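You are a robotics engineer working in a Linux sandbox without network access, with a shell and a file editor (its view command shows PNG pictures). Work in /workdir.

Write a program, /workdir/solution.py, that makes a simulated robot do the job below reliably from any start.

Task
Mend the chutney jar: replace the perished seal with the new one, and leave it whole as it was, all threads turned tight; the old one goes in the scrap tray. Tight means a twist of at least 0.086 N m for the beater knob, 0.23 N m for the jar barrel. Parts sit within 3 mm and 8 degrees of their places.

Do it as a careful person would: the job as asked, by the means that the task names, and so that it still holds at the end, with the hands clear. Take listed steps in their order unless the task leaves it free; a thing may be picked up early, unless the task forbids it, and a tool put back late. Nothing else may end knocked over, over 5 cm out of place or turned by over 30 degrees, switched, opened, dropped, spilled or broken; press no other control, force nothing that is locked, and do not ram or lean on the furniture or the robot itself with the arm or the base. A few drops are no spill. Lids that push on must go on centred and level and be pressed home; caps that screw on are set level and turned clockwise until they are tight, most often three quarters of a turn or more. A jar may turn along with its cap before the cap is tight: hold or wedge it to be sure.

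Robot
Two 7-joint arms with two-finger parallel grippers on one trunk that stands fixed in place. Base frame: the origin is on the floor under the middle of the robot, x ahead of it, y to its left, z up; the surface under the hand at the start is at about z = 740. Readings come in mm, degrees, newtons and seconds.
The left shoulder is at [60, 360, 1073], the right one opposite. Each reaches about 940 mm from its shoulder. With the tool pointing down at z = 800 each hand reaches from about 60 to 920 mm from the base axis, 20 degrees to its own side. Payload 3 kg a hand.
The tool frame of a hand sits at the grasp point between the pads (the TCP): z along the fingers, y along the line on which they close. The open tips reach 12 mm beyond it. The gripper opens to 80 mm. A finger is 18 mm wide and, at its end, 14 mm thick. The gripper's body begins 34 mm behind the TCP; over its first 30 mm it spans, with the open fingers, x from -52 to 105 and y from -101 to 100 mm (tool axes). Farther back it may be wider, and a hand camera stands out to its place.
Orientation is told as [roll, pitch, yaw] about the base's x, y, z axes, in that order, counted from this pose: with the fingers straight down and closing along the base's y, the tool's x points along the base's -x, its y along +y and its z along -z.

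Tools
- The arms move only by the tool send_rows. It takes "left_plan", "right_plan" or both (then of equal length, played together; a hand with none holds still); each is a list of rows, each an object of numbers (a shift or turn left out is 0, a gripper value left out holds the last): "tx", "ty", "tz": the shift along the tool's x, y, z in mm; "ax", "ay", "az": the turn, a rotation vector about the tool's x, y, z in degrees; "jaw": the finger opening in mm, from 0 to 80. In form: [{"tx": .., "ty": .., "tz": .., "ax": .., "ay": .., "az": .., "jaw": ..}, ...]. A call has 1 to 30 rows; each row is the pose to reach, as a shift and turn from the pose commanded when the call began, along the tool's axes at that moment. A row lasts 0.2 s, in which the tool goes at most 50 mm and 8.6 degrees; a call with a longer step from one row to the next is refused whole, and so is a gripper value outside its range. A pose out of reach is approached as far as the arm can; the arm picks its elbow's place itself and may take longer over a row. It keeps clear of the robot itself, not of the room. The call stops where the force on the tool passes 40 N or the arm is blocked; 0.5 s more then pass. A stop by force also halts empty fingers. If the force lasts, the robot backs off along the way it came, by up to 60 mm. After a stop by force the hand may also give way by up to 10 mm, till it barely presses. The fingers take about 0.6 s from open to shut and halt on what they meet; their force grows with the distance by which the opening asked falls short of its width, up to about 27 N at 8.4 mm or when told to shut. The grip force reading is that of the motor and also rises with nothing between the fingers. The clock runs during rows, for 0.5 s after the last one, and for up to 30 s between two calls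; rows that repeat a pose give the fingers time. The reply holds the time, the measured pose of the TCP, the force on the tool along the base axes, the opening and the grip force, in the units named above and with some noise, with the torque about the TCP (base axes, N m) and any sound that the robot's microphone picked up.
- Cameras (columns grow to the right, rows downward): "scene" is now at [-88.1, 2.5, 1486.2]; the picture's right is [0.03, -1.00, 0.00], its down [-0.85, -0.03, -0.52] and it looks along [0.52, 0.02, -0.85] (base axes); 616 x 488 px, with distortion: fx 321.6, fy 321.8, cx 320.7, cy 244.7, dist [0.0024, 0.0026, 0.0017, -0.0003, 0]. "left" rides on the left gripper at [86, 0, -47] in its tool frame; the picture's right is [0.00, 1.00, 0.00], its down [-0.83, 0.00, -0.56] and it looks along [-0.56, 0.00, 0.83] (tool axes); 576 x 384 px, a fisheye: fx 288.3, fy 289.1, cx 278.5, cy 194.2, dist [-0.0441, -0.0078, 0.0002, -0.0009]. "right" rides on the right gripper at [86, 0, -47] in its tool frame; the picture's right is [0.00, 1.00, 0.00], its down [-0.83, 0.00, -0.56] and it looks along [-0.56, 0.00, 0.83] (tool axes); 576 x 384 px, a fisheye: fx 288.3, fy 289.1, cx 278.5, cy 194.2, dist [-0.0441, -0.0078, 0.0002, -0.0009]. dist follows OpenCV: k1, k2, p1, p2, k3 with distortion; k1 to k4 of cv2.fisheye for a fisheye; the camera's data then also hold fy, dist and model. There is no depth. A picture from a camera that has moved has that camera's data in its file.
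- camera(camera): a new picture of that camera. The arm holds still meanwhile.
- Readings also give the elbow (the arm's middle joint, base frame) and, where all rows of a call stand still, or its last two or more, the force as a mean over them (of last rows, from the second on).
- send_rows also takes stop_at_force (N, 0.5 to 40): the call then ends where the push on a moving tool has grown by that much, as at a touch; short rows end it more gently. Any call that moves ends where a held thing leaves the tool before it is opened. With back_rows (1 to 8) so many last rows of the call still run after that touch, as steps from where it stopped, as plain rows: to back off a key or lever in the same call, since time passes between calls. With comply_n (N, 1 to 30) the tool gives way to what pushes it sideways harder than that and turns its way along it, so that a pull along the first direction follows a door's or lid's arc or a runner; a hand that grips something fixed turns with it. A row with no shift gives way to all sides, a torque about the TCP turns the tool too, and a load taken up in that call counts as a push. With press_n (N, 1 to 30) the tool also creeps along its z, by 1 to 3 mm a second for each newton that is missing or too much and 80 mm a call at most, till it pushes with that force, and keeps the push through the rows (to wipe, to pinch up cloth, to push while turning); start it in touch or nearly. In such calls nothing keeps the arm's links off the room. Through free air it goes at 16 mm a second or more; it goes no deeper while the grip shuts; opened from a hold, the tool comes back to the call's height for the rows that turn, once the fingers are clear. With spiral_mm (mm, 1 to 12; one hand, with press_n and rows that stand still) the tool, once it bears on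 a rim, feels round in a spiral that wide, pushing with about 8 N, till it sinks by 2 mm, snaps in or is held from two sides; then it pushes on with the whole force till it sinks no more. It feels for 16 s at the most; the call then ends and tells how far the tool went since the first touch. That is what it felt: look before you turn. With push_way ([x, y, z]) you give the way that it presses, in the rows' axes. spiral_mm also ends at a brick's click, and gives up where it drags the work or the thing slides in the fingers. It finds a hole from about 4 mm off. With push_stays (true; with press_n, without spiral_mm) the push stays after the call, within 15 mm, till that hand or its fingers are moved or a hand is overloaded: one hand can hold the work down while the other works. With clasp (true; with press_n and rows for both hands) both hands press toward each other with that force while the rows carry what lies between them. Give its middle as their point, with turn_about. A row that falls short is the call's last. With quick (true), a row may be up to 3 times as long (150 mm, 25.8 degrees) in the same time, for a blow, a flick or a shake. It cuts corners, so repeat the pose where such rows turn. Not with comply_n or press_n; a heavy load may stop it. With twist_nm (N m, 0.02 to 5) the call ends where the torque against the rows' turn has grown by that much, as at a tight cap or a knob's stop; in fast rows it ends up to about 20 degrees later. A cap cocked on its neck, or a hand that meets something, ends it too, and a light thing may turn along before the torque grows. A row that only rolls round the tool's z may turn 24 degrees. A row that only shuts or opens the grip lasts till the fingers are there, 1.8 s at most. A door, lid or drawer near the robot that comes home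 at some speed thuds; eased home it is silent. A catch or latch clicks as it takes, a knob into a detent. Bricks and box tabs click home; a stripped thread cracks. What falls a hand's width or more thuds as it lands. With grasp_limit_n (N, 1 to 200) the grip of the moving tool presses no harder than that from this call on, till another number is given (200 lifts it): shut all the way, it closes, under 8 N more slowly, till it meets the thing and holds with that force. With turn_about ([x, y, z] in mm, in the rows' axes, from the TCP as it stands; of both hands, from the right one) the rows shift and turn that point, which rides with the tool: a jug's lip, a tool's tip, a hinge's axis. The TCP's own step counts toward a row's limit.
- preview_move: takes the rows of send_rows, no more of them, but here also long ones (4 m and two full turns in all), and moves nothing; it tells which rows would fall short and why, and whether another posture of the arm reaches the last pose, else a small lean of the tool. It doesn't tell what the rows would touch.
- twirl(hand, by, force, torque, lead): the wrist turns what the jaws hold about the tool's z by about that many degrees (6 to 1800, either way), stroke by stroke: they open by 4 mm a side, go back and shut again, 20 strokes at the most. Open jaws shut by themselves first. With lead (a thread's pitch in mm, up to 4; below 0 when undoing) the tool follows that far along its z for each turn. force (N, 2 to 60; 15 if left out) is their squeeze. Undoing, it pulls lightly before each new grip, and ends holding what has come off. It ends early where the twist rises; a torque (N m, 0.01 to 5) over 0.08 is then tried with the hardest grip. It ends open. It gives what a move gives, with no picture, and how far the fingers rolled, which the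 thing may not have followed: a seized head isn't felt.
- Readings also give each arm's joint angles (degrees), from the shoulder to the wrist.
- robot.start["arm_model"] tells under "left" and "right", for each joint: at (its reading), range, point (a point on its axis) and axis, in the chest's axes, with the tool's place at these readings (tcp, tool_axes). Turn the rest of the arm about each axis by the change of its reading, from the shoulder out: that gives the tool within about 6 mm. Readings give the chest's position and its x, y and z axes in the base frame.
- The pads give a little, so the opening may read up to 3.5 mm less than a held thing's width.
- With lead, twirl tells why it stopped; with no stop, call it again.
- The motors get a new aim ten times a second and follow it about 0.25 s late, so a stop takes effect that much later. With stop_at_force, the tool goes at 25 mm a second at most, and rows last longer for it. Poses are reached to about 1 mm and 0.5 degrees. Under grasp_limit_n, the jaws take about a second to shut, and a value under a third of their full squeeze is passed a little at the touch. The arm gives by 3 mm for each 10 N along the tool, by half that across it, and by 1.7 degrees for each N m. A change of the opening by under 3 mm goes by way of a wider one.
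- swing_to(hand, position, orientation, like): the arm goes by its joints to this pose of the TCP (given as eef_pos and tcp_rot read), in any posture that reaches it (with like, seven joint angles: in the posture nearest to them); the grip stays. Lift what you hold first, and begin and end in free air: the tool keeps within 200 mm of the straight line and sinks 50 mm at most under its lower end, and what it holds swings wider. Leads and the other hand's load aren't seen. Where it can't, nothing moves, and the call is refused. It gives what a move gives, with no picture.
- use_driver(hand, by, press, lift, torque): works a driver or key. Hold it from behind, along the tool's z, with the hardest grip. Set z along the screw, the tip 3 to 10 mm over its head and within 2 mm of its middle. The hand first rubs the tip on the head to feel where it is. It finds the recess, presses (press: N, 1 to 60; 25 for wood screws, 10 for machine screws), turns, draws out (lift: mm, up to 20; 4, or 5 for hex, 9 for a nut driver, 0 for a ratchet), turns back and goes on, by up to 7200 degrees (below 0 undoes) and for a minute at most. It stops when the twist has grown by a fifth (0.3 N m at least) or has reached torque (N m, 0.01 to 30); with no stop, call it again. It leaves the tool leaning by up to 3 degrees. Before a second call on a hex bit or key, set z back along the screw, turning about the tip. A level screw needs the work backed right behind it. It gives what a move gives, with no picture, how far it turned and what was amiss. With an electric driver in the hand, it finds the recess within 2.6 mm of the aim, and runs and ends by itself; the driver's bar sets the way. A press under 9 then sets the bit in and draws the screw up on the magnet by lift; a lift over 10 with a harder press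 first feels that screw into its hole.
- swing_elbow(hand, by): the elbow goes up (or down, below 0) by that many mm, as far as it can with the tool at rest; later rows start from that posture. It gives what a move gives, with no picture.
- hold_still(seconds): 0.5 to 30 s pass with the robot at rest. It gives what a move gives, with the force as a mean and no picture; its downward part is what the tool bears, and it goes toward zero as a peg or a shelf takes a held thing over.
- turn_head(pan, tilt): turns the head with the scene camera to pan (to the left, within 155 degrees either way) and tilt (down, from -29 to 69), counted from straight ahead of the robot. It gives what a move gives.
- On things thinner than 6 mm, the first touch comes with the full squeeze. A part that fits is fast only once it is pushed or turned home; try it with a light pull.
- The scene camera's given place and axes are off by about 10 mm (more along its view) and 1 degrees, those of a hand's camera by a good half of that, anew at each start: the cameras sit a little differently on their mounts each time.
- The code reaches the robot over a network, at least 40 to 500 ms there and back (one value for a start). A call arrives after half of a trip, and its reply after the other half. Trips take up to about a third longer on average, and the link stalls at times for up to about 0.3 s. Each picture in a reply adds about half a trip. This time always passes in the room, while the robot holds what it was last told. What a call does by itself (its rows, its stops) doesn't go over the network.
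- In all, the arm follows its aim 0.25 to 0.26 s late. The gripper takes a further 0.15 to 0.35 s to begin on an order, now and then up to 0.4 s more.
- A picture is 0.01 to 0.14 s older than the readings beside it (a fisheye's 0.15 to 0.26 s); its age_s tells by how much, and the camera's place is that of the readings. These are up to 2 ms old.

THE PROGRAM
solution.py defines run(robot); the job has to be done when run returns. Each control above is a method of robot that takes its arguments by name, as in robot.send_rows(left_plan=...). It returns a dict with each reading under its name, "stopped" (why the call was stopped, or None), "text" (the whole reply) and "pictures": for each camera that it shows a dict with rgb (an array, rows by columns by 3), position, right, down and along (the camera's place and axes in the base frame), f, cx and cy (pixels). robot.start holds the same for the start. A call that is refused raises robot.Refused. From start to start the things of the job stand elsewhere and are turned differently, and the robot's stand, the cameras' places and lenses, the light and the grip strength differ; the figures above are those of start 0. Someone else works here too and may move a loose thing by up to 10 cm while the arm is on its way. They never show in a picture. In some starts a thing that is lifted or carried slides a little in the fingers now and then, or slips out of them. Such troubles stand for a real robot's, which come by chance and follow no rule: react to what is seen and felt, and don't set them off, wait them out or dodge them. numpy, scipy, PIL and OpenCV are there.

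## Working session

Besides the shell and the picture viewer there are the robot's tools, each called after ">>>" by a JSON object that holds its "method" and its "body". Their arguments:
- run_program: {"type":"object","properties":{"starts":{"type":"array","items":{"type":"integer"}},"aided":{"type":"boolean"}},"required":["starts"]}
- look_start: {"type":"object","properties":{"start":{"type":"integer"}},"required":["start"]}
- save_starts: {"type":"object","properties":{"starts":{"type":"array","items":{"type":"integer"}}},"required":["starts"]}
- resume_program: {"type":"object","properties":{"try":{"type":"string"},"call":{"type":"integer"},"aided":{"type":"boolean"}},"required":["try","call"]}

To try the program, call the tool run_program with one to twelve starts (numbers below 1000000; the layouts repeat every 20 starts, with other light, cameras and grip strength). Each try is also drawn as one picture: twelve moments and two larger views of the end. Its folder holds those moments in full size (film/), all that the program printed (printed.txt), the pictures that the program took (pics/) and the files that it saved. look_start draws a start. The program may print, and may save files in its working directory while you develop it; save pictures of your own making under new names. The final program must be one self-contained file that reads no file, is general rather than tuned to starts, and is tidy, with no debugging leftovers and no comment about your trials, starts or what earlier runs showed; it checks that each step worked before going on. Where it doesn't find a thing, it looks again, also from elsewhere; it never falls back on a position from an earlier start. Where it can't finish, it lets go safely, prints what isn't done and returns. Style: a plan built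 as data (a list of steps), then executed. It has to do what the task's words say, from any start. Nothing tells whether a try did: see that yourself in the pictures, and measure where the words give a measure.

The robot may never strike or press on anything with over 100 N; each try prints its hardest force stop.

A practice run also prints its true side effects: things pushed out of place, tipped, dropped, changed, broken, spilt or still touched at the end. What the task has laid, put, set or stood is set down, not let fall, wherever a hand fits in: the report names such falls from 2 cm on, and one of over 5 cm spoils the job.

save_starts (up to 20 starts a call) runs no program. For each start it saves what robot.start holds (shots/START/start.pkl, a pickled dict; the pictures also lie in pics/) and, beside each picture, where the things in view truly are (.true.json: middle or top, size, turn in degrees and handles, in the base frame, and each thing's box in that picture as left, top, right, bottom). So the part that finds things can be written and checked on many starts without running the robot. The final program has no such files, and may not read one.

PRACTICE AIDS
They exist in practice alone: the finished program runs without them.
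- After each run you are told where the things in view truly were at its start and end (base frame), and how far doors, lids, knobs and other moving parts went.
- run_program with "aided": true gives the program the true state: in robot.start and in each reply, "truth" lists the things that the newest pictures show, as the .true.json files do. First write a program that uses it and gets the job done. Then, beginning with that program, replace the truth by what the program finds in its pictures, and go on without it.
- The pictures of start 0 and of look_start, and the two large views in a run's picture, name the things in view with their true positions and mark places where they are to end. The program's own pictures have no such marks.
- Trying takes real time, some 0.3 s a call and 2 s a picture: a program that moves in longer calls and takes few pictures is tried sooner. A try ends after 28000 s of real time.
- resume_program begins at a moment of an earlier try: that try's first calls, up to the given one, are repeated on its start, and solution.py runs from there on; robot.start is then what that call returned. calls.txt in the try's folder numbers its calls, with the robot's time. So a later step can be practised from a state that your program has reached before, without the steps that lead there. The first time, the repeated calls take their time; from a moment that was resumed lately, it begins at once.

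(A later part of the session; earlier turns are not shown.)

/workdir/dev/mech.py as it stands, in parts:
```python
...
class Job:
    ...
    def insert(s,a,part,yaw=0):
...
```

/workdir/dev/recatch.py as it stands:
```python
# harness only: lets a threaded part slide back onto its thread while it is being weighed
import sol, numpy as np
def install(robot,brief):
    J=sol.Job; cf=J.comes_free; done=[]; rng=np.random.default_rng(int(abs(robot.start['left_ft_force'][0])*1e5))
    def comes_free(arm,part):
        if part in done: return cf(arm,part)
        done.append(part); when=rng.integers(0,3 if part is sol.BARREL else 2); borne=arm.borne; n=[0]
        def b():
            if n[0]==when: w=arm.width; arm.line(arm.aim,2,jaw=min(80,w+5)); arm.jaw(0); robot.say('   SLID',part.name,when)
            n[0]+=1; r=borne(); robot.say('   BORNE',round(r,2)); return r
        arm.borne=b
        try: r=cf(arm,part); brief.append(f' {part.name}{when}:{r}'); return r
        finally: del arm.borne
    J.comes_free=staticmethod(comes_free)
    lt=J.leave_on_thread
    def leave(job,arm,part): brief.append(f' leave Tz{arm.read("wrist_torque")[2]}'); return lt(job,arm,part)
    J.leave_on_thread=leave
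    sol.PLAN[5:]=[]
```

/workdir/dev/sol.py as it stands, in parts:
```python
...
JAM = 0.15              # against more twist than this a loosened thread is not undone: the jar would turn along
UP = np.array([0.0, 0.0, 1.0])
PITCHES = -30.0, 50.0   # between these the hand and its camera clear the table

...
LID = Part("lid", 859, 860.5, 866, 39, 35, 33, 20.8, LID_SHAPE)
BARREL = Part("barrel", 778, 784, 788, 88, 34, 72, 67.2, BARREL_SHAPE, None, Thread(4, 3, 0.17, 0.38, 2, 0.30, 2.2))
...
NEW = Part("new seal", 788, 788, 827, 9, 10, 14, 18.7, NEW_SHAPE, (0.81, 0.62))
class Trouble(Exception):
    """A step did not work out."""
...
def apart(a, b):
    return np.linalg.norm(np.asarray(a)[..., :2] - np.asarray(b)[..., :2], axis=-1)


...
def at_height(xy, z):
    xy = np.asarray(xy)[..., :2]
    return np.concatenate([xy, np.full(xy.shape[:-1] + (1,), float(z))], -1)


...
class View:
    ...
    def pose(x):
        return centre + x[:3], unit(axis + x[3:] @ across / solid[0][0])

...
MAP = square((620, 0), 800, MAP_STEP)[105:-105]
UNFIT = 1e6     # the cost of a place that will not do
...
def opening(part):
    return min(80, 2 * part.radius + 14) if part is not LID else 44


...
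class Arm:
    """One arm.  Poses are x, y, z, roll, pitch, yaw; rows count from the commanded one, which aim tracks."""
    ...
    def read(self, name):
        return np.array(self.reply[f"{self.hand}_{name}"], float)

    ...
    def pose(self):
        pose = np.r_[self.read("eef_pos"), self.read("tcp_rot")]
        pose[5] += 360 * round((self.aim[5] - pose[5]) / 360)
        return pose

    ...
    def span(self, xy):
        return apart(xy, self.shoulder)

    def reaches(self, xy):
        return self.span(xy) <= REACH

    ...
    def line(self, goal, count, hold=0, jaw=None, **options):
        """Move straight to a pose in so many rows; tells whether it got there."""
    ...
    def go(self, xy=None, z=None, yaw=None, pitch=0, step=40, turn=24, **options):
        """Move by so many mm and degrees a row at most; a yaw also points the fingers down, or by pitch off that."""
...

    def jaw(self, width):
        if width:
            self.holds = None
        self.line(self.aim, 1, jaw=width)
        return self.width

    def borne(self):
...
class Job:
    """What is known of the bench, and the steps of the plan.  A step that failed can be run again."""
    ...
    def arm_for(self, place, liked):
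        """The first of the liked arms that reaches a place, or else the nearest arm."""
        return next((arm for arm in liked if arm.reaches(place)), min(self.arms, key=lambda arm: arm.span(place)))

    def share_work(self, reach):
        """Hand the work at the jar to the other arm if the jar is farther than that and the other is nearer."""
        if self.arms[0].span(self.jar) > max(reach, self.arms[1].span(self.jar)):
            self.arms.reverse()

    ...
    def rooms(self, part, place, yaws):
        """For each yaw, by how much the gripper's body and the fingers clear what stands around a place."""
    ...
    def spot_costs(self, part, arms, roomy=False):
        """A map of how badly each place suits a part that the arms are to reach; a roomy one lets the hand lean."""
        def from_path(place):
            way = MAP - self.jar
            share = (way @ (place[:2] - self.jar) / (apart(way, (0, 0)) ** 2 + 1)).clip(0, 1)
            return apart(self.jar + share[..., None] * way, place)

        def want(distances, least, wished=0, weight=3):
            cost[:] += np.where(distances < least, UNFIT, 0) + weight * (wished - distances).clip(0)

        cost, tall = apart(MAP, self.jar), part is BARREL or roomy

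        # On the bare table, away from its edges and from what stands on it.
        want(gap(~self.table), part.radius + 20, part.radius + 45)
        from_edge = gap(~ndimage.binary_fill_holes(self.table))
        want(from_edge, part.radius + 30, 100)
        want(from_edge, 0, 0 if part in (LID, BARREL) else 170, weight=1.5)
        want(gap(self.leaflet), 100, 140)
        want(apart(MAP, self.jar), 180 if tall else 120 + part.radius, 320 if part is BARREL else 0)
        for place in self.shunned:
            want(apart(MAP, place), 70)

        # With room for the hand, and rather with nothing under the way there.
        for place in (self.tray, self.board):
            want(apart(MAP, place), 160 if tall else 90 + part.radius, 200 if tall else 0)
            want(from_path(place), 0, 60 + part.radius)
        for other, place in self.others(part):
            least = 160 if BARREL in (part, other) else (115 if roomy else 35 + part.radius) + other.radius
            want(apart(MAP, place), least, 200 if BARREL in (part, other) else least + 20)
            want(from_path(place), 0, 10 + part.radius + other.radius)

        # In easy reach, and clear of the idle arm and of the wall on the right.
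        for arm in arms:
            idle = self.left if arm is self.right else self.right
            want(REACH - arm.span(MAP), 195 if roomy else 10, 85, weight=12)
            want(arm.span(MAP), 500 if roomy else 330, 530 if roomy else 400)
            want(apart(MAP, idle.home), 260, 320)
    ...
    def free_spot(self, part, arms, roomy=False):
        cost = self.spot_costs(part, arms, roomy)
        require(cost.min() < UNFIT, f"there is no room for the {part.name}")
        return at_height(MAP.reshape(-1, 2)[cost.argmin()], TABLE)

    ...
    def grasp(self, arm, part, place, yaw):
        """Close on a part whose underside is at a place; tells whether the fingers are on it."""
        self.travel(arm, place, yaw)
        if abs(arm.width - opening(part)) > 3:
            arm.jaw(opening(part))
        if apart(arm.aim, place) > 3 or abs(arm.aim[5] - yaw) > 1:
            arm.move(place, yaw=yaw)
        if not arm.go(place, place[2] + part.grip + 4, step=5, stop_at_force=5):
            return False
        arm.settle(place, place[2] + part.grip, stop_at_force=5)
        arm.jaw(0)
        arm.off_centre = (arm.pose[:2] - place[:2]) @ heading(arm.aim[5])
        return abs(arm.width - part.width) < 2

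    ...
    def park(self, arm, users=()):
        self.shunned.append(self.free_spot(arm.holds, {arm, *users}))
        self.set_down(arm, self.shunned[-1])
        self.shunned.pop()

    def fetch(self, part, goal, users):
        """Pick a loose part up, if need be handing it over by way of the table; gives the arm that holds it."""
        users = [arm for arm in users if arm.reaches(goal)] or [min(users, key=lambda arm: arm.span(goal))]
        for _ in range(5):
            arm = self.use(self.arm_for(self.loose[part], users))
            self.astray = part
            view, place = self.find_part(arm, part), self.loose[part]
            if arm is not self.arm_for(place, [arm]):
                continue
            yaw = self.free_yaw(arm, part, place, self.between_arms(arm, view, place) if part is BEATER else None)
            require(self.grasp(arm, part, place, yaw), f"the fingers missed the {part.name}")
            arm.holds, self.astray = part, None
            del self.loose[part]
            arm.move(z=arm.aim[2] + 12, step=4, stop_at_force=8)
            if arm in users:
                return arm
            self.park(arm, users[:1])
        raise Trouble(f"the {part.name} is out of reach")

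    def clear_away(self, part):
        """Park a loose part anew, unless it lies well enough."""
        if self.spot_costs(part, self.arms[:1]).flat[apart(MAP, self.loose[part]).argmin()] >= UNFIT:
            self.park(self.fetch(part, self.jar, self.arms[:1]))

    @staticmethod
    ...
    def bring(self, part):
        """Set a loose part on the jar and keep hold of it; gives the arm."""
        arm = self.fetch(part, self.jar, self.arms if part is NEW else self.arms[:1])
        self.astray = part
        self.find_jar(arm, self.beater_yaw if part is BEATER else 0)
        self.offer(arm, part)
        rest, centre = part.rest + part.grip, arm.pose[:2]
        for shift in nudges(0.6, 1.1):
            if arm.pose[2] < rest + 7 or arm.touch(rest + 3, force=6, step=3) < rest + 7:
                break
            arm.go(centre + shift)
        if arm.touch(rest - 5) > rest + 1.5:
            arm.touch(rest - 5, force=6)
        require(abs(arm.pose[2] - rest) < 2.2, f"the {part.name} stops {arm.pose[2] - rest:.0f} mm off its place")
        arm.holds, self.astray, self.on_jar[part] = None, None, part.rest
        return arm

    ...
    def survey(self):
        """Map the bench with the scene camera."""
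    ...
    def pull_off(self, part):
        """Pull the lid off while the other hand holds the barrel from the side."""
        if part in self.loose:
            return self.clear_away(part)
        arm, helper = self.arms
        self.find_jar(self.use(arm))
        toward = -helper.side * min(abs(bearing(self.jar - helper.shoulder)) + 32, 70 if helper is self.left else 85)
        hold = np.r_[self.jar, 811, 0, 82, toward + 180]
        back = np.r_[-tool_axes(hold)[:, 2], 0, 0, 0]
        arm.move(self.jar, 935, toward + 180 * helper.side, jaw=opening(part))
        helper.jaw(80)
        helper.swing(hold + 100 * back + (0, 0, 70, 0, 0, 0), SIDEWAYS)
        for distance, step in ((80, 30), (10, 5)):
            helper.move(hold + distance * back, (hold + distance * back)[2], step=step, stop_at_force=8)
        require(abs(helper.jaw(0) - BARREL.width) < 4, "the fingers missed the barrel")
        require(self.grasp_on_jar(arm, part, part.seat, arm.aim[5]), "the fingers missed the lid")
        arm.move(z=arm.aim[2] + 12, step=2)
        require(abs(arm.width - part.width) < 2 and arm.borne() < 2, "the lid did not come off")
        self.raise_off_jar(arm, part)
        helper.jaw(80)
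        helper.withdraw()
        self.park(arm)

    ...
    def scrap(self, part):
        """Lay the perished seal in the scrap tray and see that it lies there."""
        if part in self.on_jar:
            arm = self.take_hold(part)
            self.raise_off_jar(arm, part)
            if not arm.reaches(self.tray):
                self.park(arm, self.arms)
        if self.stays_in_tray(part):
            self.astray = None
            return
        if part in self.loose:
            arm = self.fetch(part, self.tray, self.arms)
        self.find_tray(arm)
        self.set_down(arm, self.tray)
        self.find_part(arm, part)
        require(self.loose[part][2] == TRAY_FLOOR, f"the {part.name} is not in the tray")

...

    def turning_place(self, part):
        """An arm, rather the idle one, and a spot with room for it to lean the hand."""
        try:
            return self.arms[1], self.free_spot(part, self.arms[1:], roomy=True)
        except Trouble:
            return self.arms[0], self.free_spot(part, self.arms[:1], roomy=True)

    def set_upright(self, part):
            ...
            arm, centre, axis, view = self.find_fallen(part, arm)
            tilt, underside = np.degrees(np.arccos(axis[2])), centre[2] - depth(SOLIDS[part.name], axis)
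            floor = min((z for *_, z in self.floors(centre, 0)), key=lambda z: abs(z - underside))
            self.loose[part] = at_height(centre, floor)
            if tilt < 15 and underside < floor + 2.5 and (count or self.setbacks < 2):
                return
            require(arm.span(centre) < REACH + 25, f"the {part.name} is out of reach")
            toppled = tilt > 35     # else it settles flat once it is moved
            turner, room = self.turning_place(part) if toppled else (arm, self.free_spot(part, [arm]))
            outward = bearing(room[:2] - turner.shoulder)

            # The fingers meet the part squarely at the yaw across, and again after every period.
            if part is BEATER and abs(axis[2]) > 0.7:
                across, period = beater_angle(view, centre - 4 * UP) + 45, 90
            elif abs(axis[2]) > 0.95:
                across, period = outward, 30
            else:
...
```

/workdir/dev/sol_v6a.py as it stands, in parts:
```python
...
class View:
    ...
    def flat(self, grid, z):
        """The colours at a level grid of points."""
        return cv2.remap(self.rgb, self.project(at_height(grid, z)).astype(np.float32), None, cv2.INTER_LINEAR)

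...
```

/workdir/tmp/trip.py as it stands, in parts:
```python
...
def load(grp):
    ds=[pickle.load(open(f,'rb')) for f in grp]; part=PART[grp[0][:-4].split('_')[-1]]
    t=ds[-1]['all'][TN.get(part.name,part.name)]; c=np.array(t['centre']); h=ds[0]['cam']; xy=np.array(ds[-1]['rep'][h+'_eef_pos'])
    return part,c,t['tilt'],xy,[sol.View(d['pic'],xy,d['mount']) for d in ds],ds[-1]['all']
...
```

>>> {"method": "resume_program", "body": {"try": "runs/050_start252", "call": 336, "aided": true}}

```text
start 252: the program ran to its end; ended at 570 s after 9 calls; force stops 0; side effects: cj beater on the floor; picture: runs/051_start252/film.png
truly, at the start (base frame, mm): jar holder middle [621.0, 117.0, 754.0], turned -79.0 degrees; jar foot middle [616.0, 116.0, 790.0], turned -79.0 degrees; new seal middle [669.0, 302.0, 760.0], turned -76.0 degrees; jar barrel middle [621.0, 117.0, 822.0], turned -79.0 degrees; chutney jar lid middle [621.0, 117.0, 879.0], turned -79.0 degrees; scrap top [629.0, -68.0, 744.0], turned -163.0 degrees; scrap tray middle [629.0, -68.0, 751.0], turned -163.0 degrees; spares board middle [669.0, 302.0, 751.0], turned -76.0 degrees
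truly, at the end (base frame, mm): jar holder middle [621.0, 117.0, 754.0], turned -79.0 degrees; jar foot middle [616.0, 117.0, 790.0], turned -79.0 degrees; new seal middle [620.0, 118.0, 792.0], turned -77.0 degrees; nylon washer middle [620.0, 118.0, 800.0], turned -79.0 degrees; thrust washer middle [620.0, 118.0, 806.0], turned -79.0 degrees; wire beater middle [264.0, 103.0, 5.0], turned -170.0 degrees; beater knob middle [547.0, 2.0, 749.0], turned 177.0 degrees; jar barrel middle [560.0, -293.0, 784.0], turned 93.0 degrees; chutney jar lid middle [727.0, -187.0, 759.0], turned 156.0 degrees; perished seal middle [628.0, -68.0, 748.0], turned -78.0 degrees; scrap top [629.0, -68.0, 744.0], turned -163.0 degrees; scrap tray middle [629.0, -68.0, 751.0], turned -163.0 degrees; spares board middle [669.0, 303.0, 751.0], turned -76.0 degrees
562.3 [516.8, -96.8, 851.8] 0.0 stopped in row 4 (right hand): the held thing left the tool; the commanded pose is now the measured one
0 [([264.0, 102.0, 6.0], 180)]
1 [([264.0, 103.0, 5.0], 180)]
None
2 [([264.0, 103.0, 5.0], 180)]
None
3 [([264.0, 103.0, 5.0], 180)]
None
4 [([264.0, 103.0, 5.0], 180)]
None
```

```bash
cd /workdir; cat > solution.py <<'E'
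import sys; sys.path.insert(0,'/workdir/dev')
import sol, numpy as np
def run(robot):
    LIM=eval(open('/workdir/dev/lim.txt').read())
    arm=sol.Arm(robot,'right',(420,-330))
    def show(tag,look=False):
        b=''
        if look:
            b=[(x['centre'],x['tilt']) for c in ('right','scene') for x in robot.camera(camera=c).get('truth') or [] if x['name']=='wire beater'][-1:]
        print(tag,arm.reply['t'],arm.pose[:3],arm.width,arm.read('gripper_force'),(arm.reply['stopped'] or '')[:70],b)
    show('start')
    arm.line(arm.aim,1,jaw=0,**({'grasp_limit_n':LIM} if LIM else {})); show('shut')
    arm.go(z=arm.aim[2]+12,step=4,stop_at_force=8); show('lift')
    arm.go(z=850,step=25); show('up',True)
    if arm.width>10: arm.go((621,117),step=25); show('over',True)
E
echo None > dev/lim.txt
```

```text
(no output)
```

>>> {"method": "resume_program", "body": {"try": "runs/050_start252", "call": 333, "aided": true}}

```text
start 252: the program ran to its end; ended at 563 s after 5 calls; force stops 0; side effects: cj beater on the floor; picture: runs/052_start252/film.png
truly, at the start (base frame, mm): jar holder middle [621.0, 117.0, 754.0], turned -79.0 degrees; jar foot middle [616.0, 116.0, 790.0], turned -79.0 degrees; new seal middle [669.0, 302.0, 760.0], turned -76.0 degrees; jar barrel middle [621.0, 117.0, 822.0], turned -79.0 degrees; chutney jar lid middle [621.0, 117.0, 879.0], turned -79.0 degrees; scrap top [629.0, -68.0, 744.0], turned -163.0 degrees; scrap tray middle [629.0, -68.0, 751.0], turned -163.0 degrees; spares board middle [669.0, 302.0, 751.0], turned -76.0 degrees
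truly, at the end (base frame, mm): jar holder middle [621.0, 117.0, 754.0], turned -79.0 degrees; jar foot middle [616.0, 117.0, 790.0], turned -79.0 degrees; new seal middle [620.0, 118.0, 792.0], turned -77.0 degrees; nylon washer middle [620.0, 118.0, 800.0], turned -79.0 degrees; thrust washer middle [620.0, 118.0, 806.0], turned -79.0 degrees; wire beater middle [649.0, -211.0, 40.0], turned -97.0 degrees; beater knob middle [547.0, 2.0, 749.0], turned 177.0 degrees; jar barrel middle [560.0, -293.0, 784.0], turned 93.0 degrees; chutney jar lid middle [727.0, -187.0, 759.0], turned 156.0 degrees; perished seal middle [628.0, -68.0, 748.0], turned -78.0 degrees; scrap top [629.0, -68.0, 744.0], turned -163.0 degrees; scrap tray middle [629.0, -68.0, 751.0], turned -163.0 degrees; spares board middle [669.0, 303.0, 751.0], turned -76.0 degrees
start 557.3 [516.7 -96.  754.8] 53.5 0.0  
shut 559.1 [517.  -95.9 755. ] 21.1 38.8  
lift 560.4 [517.6 -95.9 765.8] 21.1 39.0  
up 562.3 [517.1 -96.8 850.4] 0.0 22.7 stopped in row 4 (right hand): the held thing left the tool; the comma [([632.0, -136.0, 20.0], 134)]
```

```bash
cd /workdir; echo 10 > dev/lim.txt
```

```text
(no output)
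```

>>> {"method": "resume_program", "body": {"try": "runs/050_start252", "call": 333, "aided": true}}

```text
start 252: the program ran to its end; ended at 567 s after 8 calls; force stops 0; side effects: cj beater is still touched; picture: runs/053_start252/film.png
truly, at the start (base frame, mm): jar holder middle [621.0, 117.0, 754.0], turned -79.0 degrees; jar foot middle [616.0, 116.0, 790.0], turned -79.0 degrees; new seal middle [669.0, 302.0, 760.0], turned -76.0 degrees; jar barrel middle [621.0, 117.0, 822.0], turned -79.0 degrees; chutney jar lid middle [621.0, 117.0, 879.0], turned -79.0 degrees; scrap top [629.0, -68.0, 744.0], turned -163.0 degrees; scrap tray middle [629.0, -68.0, 751.0], turned -163.0 degrees; spares board middle [669.0, 302.0, 751.0], turned -76.0 degrees
truly, at the end (base frame, mm): jar holder middle [621.0, 117.0, 754.0], turned -79.0 degrees; jar foot middle [616.0, 117.0, 790.0], turned -79.0 degrees; new seal middle [620.0, 118.0, 792.0], turned -77.0 degrees; nylon washer middle [620.0, 118.0, 800.0], turned -79.0 degrees; thrust washer middle [620.0, 118.0, 806.0], turned -79.0 degrees; wire beater middle [621.0, 117.0, 841.0], turned -135.0 degrees; beater knob middle [547.0, 2.0, 749.0], turned 177.0 degrees; jar barrel middle [560.0, -293.0, 784.0], turned 93.0 degrees; chutney jar lid middle [727.0, -187.0, 759.0], turned 156.0 degrees; perished seal middle [628.0, -68.0, 748.0], turned -78.0 degrees; scrap top [629.0, -68.0, 744.0], turned -163.0 degrees; scrap tray middle [629.0, -68.0, 751.0], turned -163.0 degrees; spares board middle [669.0, 303.0, 751.0], turned -76.0 degrees; chutney jar leaflet middle [963.0, 226.0, 873.0], turned -82.0 degrees
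start 557.3 [516.7 -96.  754.8] 53.5 0.0  
shut 560.4 [517.  -96.  754.7] 22.3 6.7  
lift 561.7 [517.8 -96.5 766.5] 22.3 6.9  
up 563.1 [516.9 -96.8 850.6] 22.3 6.5  [([517.0, -97.0, 842.0], 0)]
over 566.5 [621.1 117.  849. ] 22.3 7.1  [([621.0, 117.0, 840.0], 0)]
```

```bash
cd /workdir; echo 20 > dev/lim.txt; grep -h -o "Tz [-0-9.]* w 2[0-9.]* [0-9.]*" runs/039_start145/log.txt | awk '{print $4,$5}' | sort | uniq -c | sort -rn | head -3; grep -n "left the tool\|slipped" runs/039_start145/log.txt | cut -c1-150 | head -3; for f in runs/0{39,40,42}_*/log.txt; do grep -B3 "beater slipped" $f | grep -o "p \[[^]]*\].* w [0-9.]* [0-9.]*" | sed 's/ r \[.*Tz [-0-9.]*//' | tr '\n' ' ' | sed "s|^|${f:5:12} |;s|$|\n|"; done
```

```text
      4 25.7 38.0
      4 21.6 38.1
      3 25.8 38.2
429:>>>   the beater slipped out of the right hand
039_start140 p [451.6,-257.0,765.8] w 21.3 38.8 p [451.0,-256.5,850.4] w 21.2 38.8 p [459.7,-120.2,847.2] w 0.0 30.3 
039_start145 p [476.5,-3.6,753.8] w 21.2 38.2 p [476.2,-3.7,766.5] w 21.2 37.6 p [475.8,-2.7,850.8] w 0.4 29.5 
039_start147 p [628.9,-3.5,766.4] w 21.4 24.9 p [628.3,-3.6,848.9] w 21.4 24.8 p [648.6,29.5,849.5] w 0.3 17.5 
039_start150 p [608.8,9.9,850.7] w 21.4 28.7 p [557.7,-250.8,851.8] w 21.4 29.0 p [560.4,-251.6,765.0] w 0.0 22.5 
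040_start160 p [462.5,-62.9,850.1] w 21.2 35.1 p [446.2,97.8,849.0] w 21.2 34.4 p [449.0,96.0,795.4] w 0.1 19.8 
```

>>> {"method": "resume_program", "body": {"try": "runs/050_start252", "call": 333, "aided": true}}

```text
start 252: the program ran to its end; ended at 567 s after 8 calls; force stops 0; side effects: cj beater is still touched; picture: runs/054_start252/film.png
truly, at the start (base frame, mm): jar holder middle [621.0, 117.0, 754.0], turned -79.0 degrees; jar foot middle [616.0, 116.0, 790.0], turned -79.0 degrees; new seal middle [669.0, 302.0, 760.0], turned -76.0 degrees; jar barrel middle [621.0, 117.0, 822.0], turned -79.0 degrees; chutney jar lid middle [621.0, 117.0, 879.0], turned -79.0 degrees; scrap top [629.0, -68.0, 744.0], turned -163.0 degrees; scrap tray middle [629.0, -68.0, 751.0], turned -163.0 degrees; spares board middle [669.0, 302.0, 751.0], turned -76.0 degrees
truly, at the end (base frame, mm): jar holder middle [621.0, 117.0, 754.0], turned -79.0 degrees; jar foot middle [616.0, 117.0, 790.0], turned -79.0 degrees; new seal middle [620.0, 118.0, 792.0], turned -77.0 degrees; nylon washer middle [620.0, 118.0, 800.0], turned -79.0 degrees; thrust washer middle [620.0, 118.0, 806.0], turned -79.0 degrees; wire beater middle [622.0, 117.0, 840.0], turned -135.0 degrees; beater knob middle [547.0, 2.0, 749.0], turned 177.0 degrees; jar barrel middle [560.0, -293.0, 784.0], turned 93.0 degrees; chutney jar lid middle [727.0, -187.0, 759.0], turned 156.0 degrees; perished seal middle [628.0, -68.0, 748.0], turned -78.0 degrees; scrap top [629.0, -68.0, 744.0], turned -163.0 degrees; scrap tray middle [629.0, -68.0, 751.0], turned -163.0 degrees; spares board middle [669.0, 303.0, 751.0], turned -76.0 degrees; chutney jar leaflet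 middle [963.0, 226.0, 873.0], turned -82.0 degrees
start 557.3 [516.7 -96.  754.8] 53.5 0.0  
shut 559.6 [517.1 -96.  754.7] 21.6 18.8  
lift 560.9 [517.8 -95.9 766.4] 21.6 18.9  
up 562.9 [517.  -96.7 850.5] 21.6 19.1  [([517.0, -97.0, 841.0], 0)]
over 566.1 [621.8 117.  848.6] 21.6 18.9  [([622.0, 117.0, 840.0], 0)]
```

```bash
cd /workdir; python3 - <<'E'
p='dev/sol.py'; s=open(p).read()
def rep(a,b,n=1):
    global s
    assert s.count(a)==n,(a,s.count(a)); s=s.replace(a,b)
rep('UP = np.array([0.0, 0.0, 1.0])\n','GENTLE, FIRM = 20, 200  # limits of the squeeze\nUP = np.array([0.0, 0.0, 1.0])\n')
rep('''    def jaw(self, width):
        if width:
            self.holds = None
        self.line(self.aim, 1, jaw=width)
        return self.width
''','''    def open(self, width):
        self.holds = None
        self.line(self.aim, 1, jaw=width)

    def shut(self, part):
        """Close on a part, firmly only if it has to be twisted or pulled; gives the opening."""
        self.line(self.aim, 1, jaw=0, grasp_limit_n=FIRM if part.thread or part is LID else GENTLE)
        return self.width
''')
rep('helper.jaw(0)','helper.shut(BARREL)')
rep('arm.jaw(0)','arm.shut(part)',3)
s=s.replace('.jaw(','.open(')
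rep('def fetch(self, part, goal, users):','def fetch(self, part, goal):')
rep('''users = [arm for arm in users if arm.reaches(goal)] or [min(users, key=lambda arm: arm.span(goal))]''','''users = self.arms_at(goal)''')
rep('''    def share_work(self, reach):''','''    def arms_at(self, place):
        """The arms that reach a place, or else the nearest one."""
        return [arm for arm in self.arms if arm.reaches(place)] or [self.arm_for(place, [])]

    def share_work(self, reach):''')
rep('''        if self.spot_costs(part, self.arms[:1]).flat[apart(MAP, self.loose[part]).argmin()] >= UNFIT:
            self.park(self.fetch(part, self.jar, self.arms[:1]))
''','''        here = apart(MAP, self.loose[part]).argmin()
        if all(self.spot_costs(part, [arm]).flat[here] >= UNFIT for arm in self.arms_at(self.jar)):
            self.park(self.fetch(part, self.jar))
''')
rep('self.fetch(part, self.jar, self.arms if part is NEW else self.arms[:1])','self.fetch(part, self.jar)')
rep('self.fetch(part, self.tray, self.arms)','self.fetch(part, self.tray)')
open(p,'w').write(s)
E
grep -n "\.open(\|\.shut(\|fetch(" dev/sol.py | cut -c1-130; awk 'length>120' dev/sol.py
cat > dev/rooms.py <<'E'
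import sys,glob,json,numpy as np,cv2
sys.path.insert(0,'/workdir/dev'); import sol
from PIL import Image
class R:
    def __init__(s,f):
        s.j=json.load(open(f[:-4]+'.json')); s.j['rgb']=np.array(Image.open(f).convert('RGB')); s.j['position']=np.array(s.j['position'])
        s.start={f'{h}_{k}':[0,0,0] for h in('left','right') for k in('eef_pos','tcp_rot')}
    def camera(s,camera): return {'pictures':{'scene':s.j}}
sol.Job.clear_off=lambda s:None
for d in sorted(glob.glob('runs/044_*')+glob.glob('runs/045_*'))[:20]:
    f=sorted(glob.glob(d+'/pics/*scene.png'))[1]; job=sol.Job(R(f)); job.survey(); job.loose[sol.NEW]=sol.at_height(job.board,756)
    out=[]; P=[sol.LID,sol.BARREL,sol.KNOB,sol.BEATER,sol.BRASS,sol.NYLON]
    def probe(part,tag):
        if job.spot_costs(part,job.arms).min()>=sol.UNFIT: out.append(tag+'hand:'+part.name)
        if all(job.spot_costs(part,[a],True).min()>=sol.UNFIT for a in job.arms): out.append(tag+'turn:'+part.name)
    for part in P:
        job.on_jar.pop(part); probe(part,''); job.loose[part]=job.free_spot(part,job.arms[:1])
    probe(sol.OLD,''); probe(sol.NEW,'')
    print(int(d[-3:])%20,job.jar,[a.hand[0] for a in job.arms_at(job.jar)],out)
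E
python3 dev/rooms.py
```

```text
885:            arm.open(opening(part))
891:        arm.shut(part)
913:        arm.open(opening(part))
921:    def fetch(self, part, goal):
944:            self.park(self.fetch(part, self.jar))
967:        arm = self.fetch(part, self.jar)
994:        arm.open(opening(part))
998:        arm.open(opening(part))
1001:        require(abs(arm.shut(part) - part.width) < 2.5, f"the fingers missed the {part.name}")
1102:        helper.open(80)
1106:        require(abs(helper.shut(BARREL) - BARREL.width) < 4, "the fingers missed the barrel")
1111:        helper.open(80)
1154:            arm = self.fetch(part, self.tray)
1214:                arm.open(80 if arm.sideways or arm.width > 60 else max(arm.width, 44))
1350:                if arm.pose[2] < hold[2] + 8 and 3 < arm.shut(part) < 2 * part.radius + 0.5:
1352:                arm.open(min(80, 2 * part.radius + 6))
1367:        arm.open(min(80, 2 * part.radius + 20))
1384:            arm.open(80)
12 [600. 120.] ['r', 'l'] ['hand:barrel']
13 [424.  88.] ['r', 'l'] []
14 [572. -28.] ['r', 'l'] []
15 [452. -16.] ['r', 'l'] []
16 [600.   0.] ['r', 'l'] []
17 [684.  80.] ['l', 'r'] []
18 [584. -32.] ['r', 'l'] ['hand:barrel']
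19 [552.   0.] ['r', 'l'] ['hand:barrel']
0 [448. -52.] ['r', 'l'] []
1 [600. 124.] ['r', 'l'] []
2 [788. -76.] ['r'] []
3 [652. -96.] ['r', 'l'] ['hand:barrel']
4 [708. -24.] ['r', 'l'] []
5 [640. -28.] ['r', 'l'] []
6 [676. -36.] ['r', 'l'] []
7 [712. 112.] ['l'] []
8 [560.  96.] ['r', 'l'] []
9 [628.  32.] ['r', 'l'] []
10 [624.  12.] ['r', 'l'] ['hand:nylon washer', 'hand:perished seal', 'hand:new seal']
11 [652.  -4.] ['r', 'l'] ['hand:barrel']
```

```bash
cd /workdir; python3 - <<'E'
p='dev/sol.py'; s=open(p).read()
def rep(a,b,n=1):
    global s
    assert s.count(a)==n,(a,s.count(a)); s=s.replace(a,b)
rep('''    def turning_place(self, part):
        """An arm, rather the idle one, and a spot with room for it to lean the hand."""
        try:
            return self.arms[1], self.free_spot(part, self.arms[1:], roomy=True)
        except Trouble:
            return self.arms[0], self.free_spot(part, self.arms[:1], roomy=True)
''','''    def turning_place(self, part, finder):
        """An arm, rather the idle one, and a spot with room for it to lean the hand, where the part can be got to."""
        for turner in self.arms[::-1]:
            if self.spot_costs(part, [turner], roomy=True).min() < UNFIT:
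                room = self.free_spot(part, [turner], roomy=True)
                if finder.reaches(room) or self.spot_costs(part, self.arms).min() < UNFIT:
                    return turner, room
        raise Trouble(f"there is no room to turn the {part.name} over")
''')
rep('self.turning_place(part) if','self.turning_place(part, arm) if')
open(p,'w').write(s)
p='dev/rooms.py'; s=open(p).read()
rep('''        if job.spot_costs(part,job.arms).min()>=sol.UNFIT: out.append(tag+'hand:'+part.name)
        if all(job.spot_costs(part,[a],True).min()>=sol.UNFIT for a in job.arms): out.append(tag+'turn:'+part.name)
''','''        for a in job.arms:
            try: job.turning_place(part,a)
            except sol.Trouble: out.append(a.hand[0]+':'+part.name)
''')
rep("print(int(","out and print(int(")
open(p,'w').write(s)
E
awk 'length>120' dev/sol.py; python3 dev/rooms.py; grep -n "turning_place\|\.jaw(\|fetch(" dev/{launch,drop,faults,slips,topple,recatch}.py | cut -c1-110; sed -n '41,70p' dev/drop.py | cut -c1-200
```

```text
18 [584. -32.] ['r', 'l'] ['r:barrel']
19 [552.   0.] ['r', 'l'] ['r:barrel']
10 [624.  12.] ['r', 'l'] ['r:nylon washer', 'r:perished seal', 'r:new seal']
dev/drop.py:42:        arm.holds=None; arm.jaw(min(80,arm.width+12)); arm.go(yaw=yaw,turn=8); arm.go(z=z,jaw=0
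dev/topple.py:25:                arm.go(z=800,step=5,stop_at_force=3); arm.jaw(sol.opening(part)); arm.go(z=88
dev/topple.py:29:                arm=job.fetch(part,spot,[turner]); job.set_down(arm,spot)
dev/topple.py:37:                    job.travel(arm,h,yaw); arm.go(h,yaw=yaw,pitch=-30,turn=8,jaw=sol.opening(
dev/topple.py:38:                    arm.go(z=830,step=8); arm.go(yaw=yaw,pitch=88,turn=8); arm.go(z=795,step=
dev/topple.py:53:                    job.set_upright(arm,part); arm=job.fetch(part,job.jar,job.arms[:1]); park
dev/recatch.py:9:            if n[0]==when: w=arm.width; arm.line(arm.aim,2,jaw=min(80,w+5)); arm.jaw(0); robo
        arm.go(z=z+8); arm.go(yaw=yaw,pitch=rng.uniform(*pitch),turn=8)
        arm.holds=None; arm.jaw(min(80,arm.width+12)); arm.go(yaw=yaw,turn=8); arm.go(z=z,jaw=0)
        robot.tag='slip'; arm.look(); t=robot.truth.get(TN.get(part.name,part.name))
        robot.say('   TOPPLED',part.name,'from',xy.round(),'jar',job.jar.round(),'->',t['centre'],t['tilt'])
        if t['centre'][2]<700: brief.append(' floor'); raise SystemError('floor')
        arm.lost=(part,arm.aim.copy()); raise sol.Trouble('DROP '+part.name[:3])
    def sd(job,arm,place): maybe(job,arm,arm.aim,place); return set_down(job,arm,place)
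    def of(job,arm,part): maybe(job,arm,job.jar+(arm.shoulder-job.jar)*0.25,job.jar); return offer(job,arm,part)
    J.set_down=sd; J.offer=of
    if short: sol.PLAN[short:]=[]
```

```bash
cd /workdir; python3 - <<'E'
p='dev/sol.py'; s=open(p).read()
def rep(a,b,n=1):
    global s
    assert s.count(a)==n,(a,s.count(a)); s=s.replace(a,b)
rep('''        cost, tall = apart(MAP, self.jar), part is BARREL or roomy
''','''        def keep_off(place, least, wished):
            """A part that is only handed over may, at need, lie a little nearer."""
            want(apart(MAP, place), least * (0.85 if len(arms) > 1 else 1), wished)
            want(apart(MAP, place), 0, least, weight=200)

        cost, tall = apart(MAP, self.jar), part is BARREL or roomy
''')
rep('want(apart(MAP, self.jar), 180 if tall','keep_off(self.jar, 180 if tall')
rep('want(apart(MAP, place), 160 if tall','keep_off(place, 160 if tall')
rep('want(apart(MAP, place), least, 200 if BARREL','keep_off(place, least, 200 if BARREL')
open(p,'w').write(s)
p='dev/rooms.py'; s=open(p).read()
rep("    def probe(part,tag):\n","    def probe(part,tag):\n        if job.spot_costs(part,job.arms).min()>=sol.UNFIT: out.append('hand:'+part.name)\n        elif job.spot_costs(part,job.arms).min()>1800: out.append(part.name[:5]+str(job.free_spot(part,job.arms)[:2]))\n")
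open(p,'w').write(s)
E
awk 'length>120' dev/sol.py; python3 dev/rooms.py; sed -i 's/arm\.jaw(min/arm.open(min/' dev/drop.py; sed -i 's/arm\.jaw(0)/arm.shut(part)/' dev/recatch.py
```

```text
12 [600. 120.] ['r', 'l'] ['barre[500. 264.]']
13 [424.  88.] ['r', 'l'] ['barre[632.  16.]']
14 [572. -28.] ['r', 'l'] ['barre[428.  88.]']
15 [452. -16.] ['r', 'l'] ['barre[ 636. -104.]']
16 [600.   0.] ['r', 'l'] ['barre[420.  -8.]']
17 [684.  80.] ['l', 'r'] ['barre[576. -64.]']
18 [584. -32.] ['r', 'l'] ['barre[500. 264.]']
19 [552.   0.] ['r', 'l'] ['barre[420. 120.]']
0 [448. -52.] ['r', 'l'] ['barre[588.  88.]']
1 [600. 124.] ['r', 'l'] ['barre[684. -64.]']
2 [788. -76.] ['r'] ['barre[588. 152.]']
3 [652. -96.] ['r', 'l'] ['barre[532. 240.]']
4 [708. -24.] ['r', 'l'] ['barre[576. 100.]']
5 [640. -28.] ['r', 'l'] ['barre[468. -72.]']
6 [676. -36.] ['r', 'l'] ['barre[596. 128.]']
7 [712. 112.] ['l'] ['barre[592. -24.]']
8 [560.  96.] ['r', 'l'] ['barre[476. -76.]']
9 [628.  32.] ['r', 'l'] ['barre[484. -76.]']
10 [624.  12.] ['r', 'l'] ['barre[524. 164.]', 'nylon[504. -12.]']
11 [652.  -4.] ['r', 'l'] ['barre[516. -88.]']
```

```bash
cd /workdir; cp dev/sol.py dev/sol_v10.py; cp dev/sol.py solution.py; python3 -c "import solution; print(len(solution.PLAN),'steps')"; diff dev/sol_v9.py solution.py | grep '^>' | grep -v "open(" | cut -c1-125
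```

```text
17 steps
> GENTLE, FIRM = 20, 200  # limits of the squeeze
>         self.holds = None
> 
>     def shut(self, part):
>         """Close on a part, firmly only if it has to be twisted or pulled; gives the opening."""
>         self.line(self.aim, 1, jaw=0, grasp_limit_n=FIRM if part.thread or part is LID else GENTLE)
>     def arms_at(self, place):
>         """The arms that reach a place, or else the nearest one."""
>         return [arm for arm in self.arms if arm.reaches(place)] or [self.arm_for(place, [])]
> 
>         def keep_off(place, least, wished):
>             """A part that is only handed over may, at need, lie a little nearer."""
>             want(apart(MAP, place), least * (0.85 if len(arms) > 1 else 1), wished)
>             want(apart(MAP, place), 0, least, weight=200)
> 
>         keep_off(self.jar, 180 if tall else 120 + part.radius, 320 if part is BARREL else 0)
>             keep_off(place, 160 if tall else 90 + part.radius, 200 if tall else 0)
>             keep_off(place, least, 200 if BARREL in (part, other) else least + 20)
>         arm.shut(part)
>     def fetch(self, part, goal):
>         users = self.arms_at(goal)
>         here = apart(MAP, self.loose[part]).argmin()
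>         if all(self.spot_costs(part, [arm]).flat[here] >= UNFIT for arm in self.arms_at(self.jar)):
>             self.park(self.fetch(part, self.jar))
>         arm = self.fetch(part, self.jar)
>         require(abs(arm.shut(part) - part.width) < 2.5, f"the fingers missed the {part.name}")
>         require(abs(helper.shut(BARREL) - BARREL.width) < 4, "the fingers missed the barrel")
>             arm = self.fetch(part, self.tray)
>     def turning_place(self, part, finder):
>         """An arm, rather the idle one, and a spot with room for it to lean the hand, where the part can be got to."""
>         for turner in self.arms[::-1]:
>             if self.spot_costs(part, [turner], roomy=True).min() < UNFIT:
>                 room = self.free_spot(part, [turner], roomy=True)
>                 if finder.reaches(room) or self.spot_costs(part, self.arms).min() < UNFIT:
>                     return turner, room
>         raise Trouble(f"there is no room to turn the {part.name} over")
>             turner, room = self.turning_place(part, arm) if toppled else (arm, self.free_spot(part, [arm]))
>                 if arm.pose[2] < hold[2] + 8 and 3 < arm.shut(part) < 2 * part.radius + 0.5:
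```

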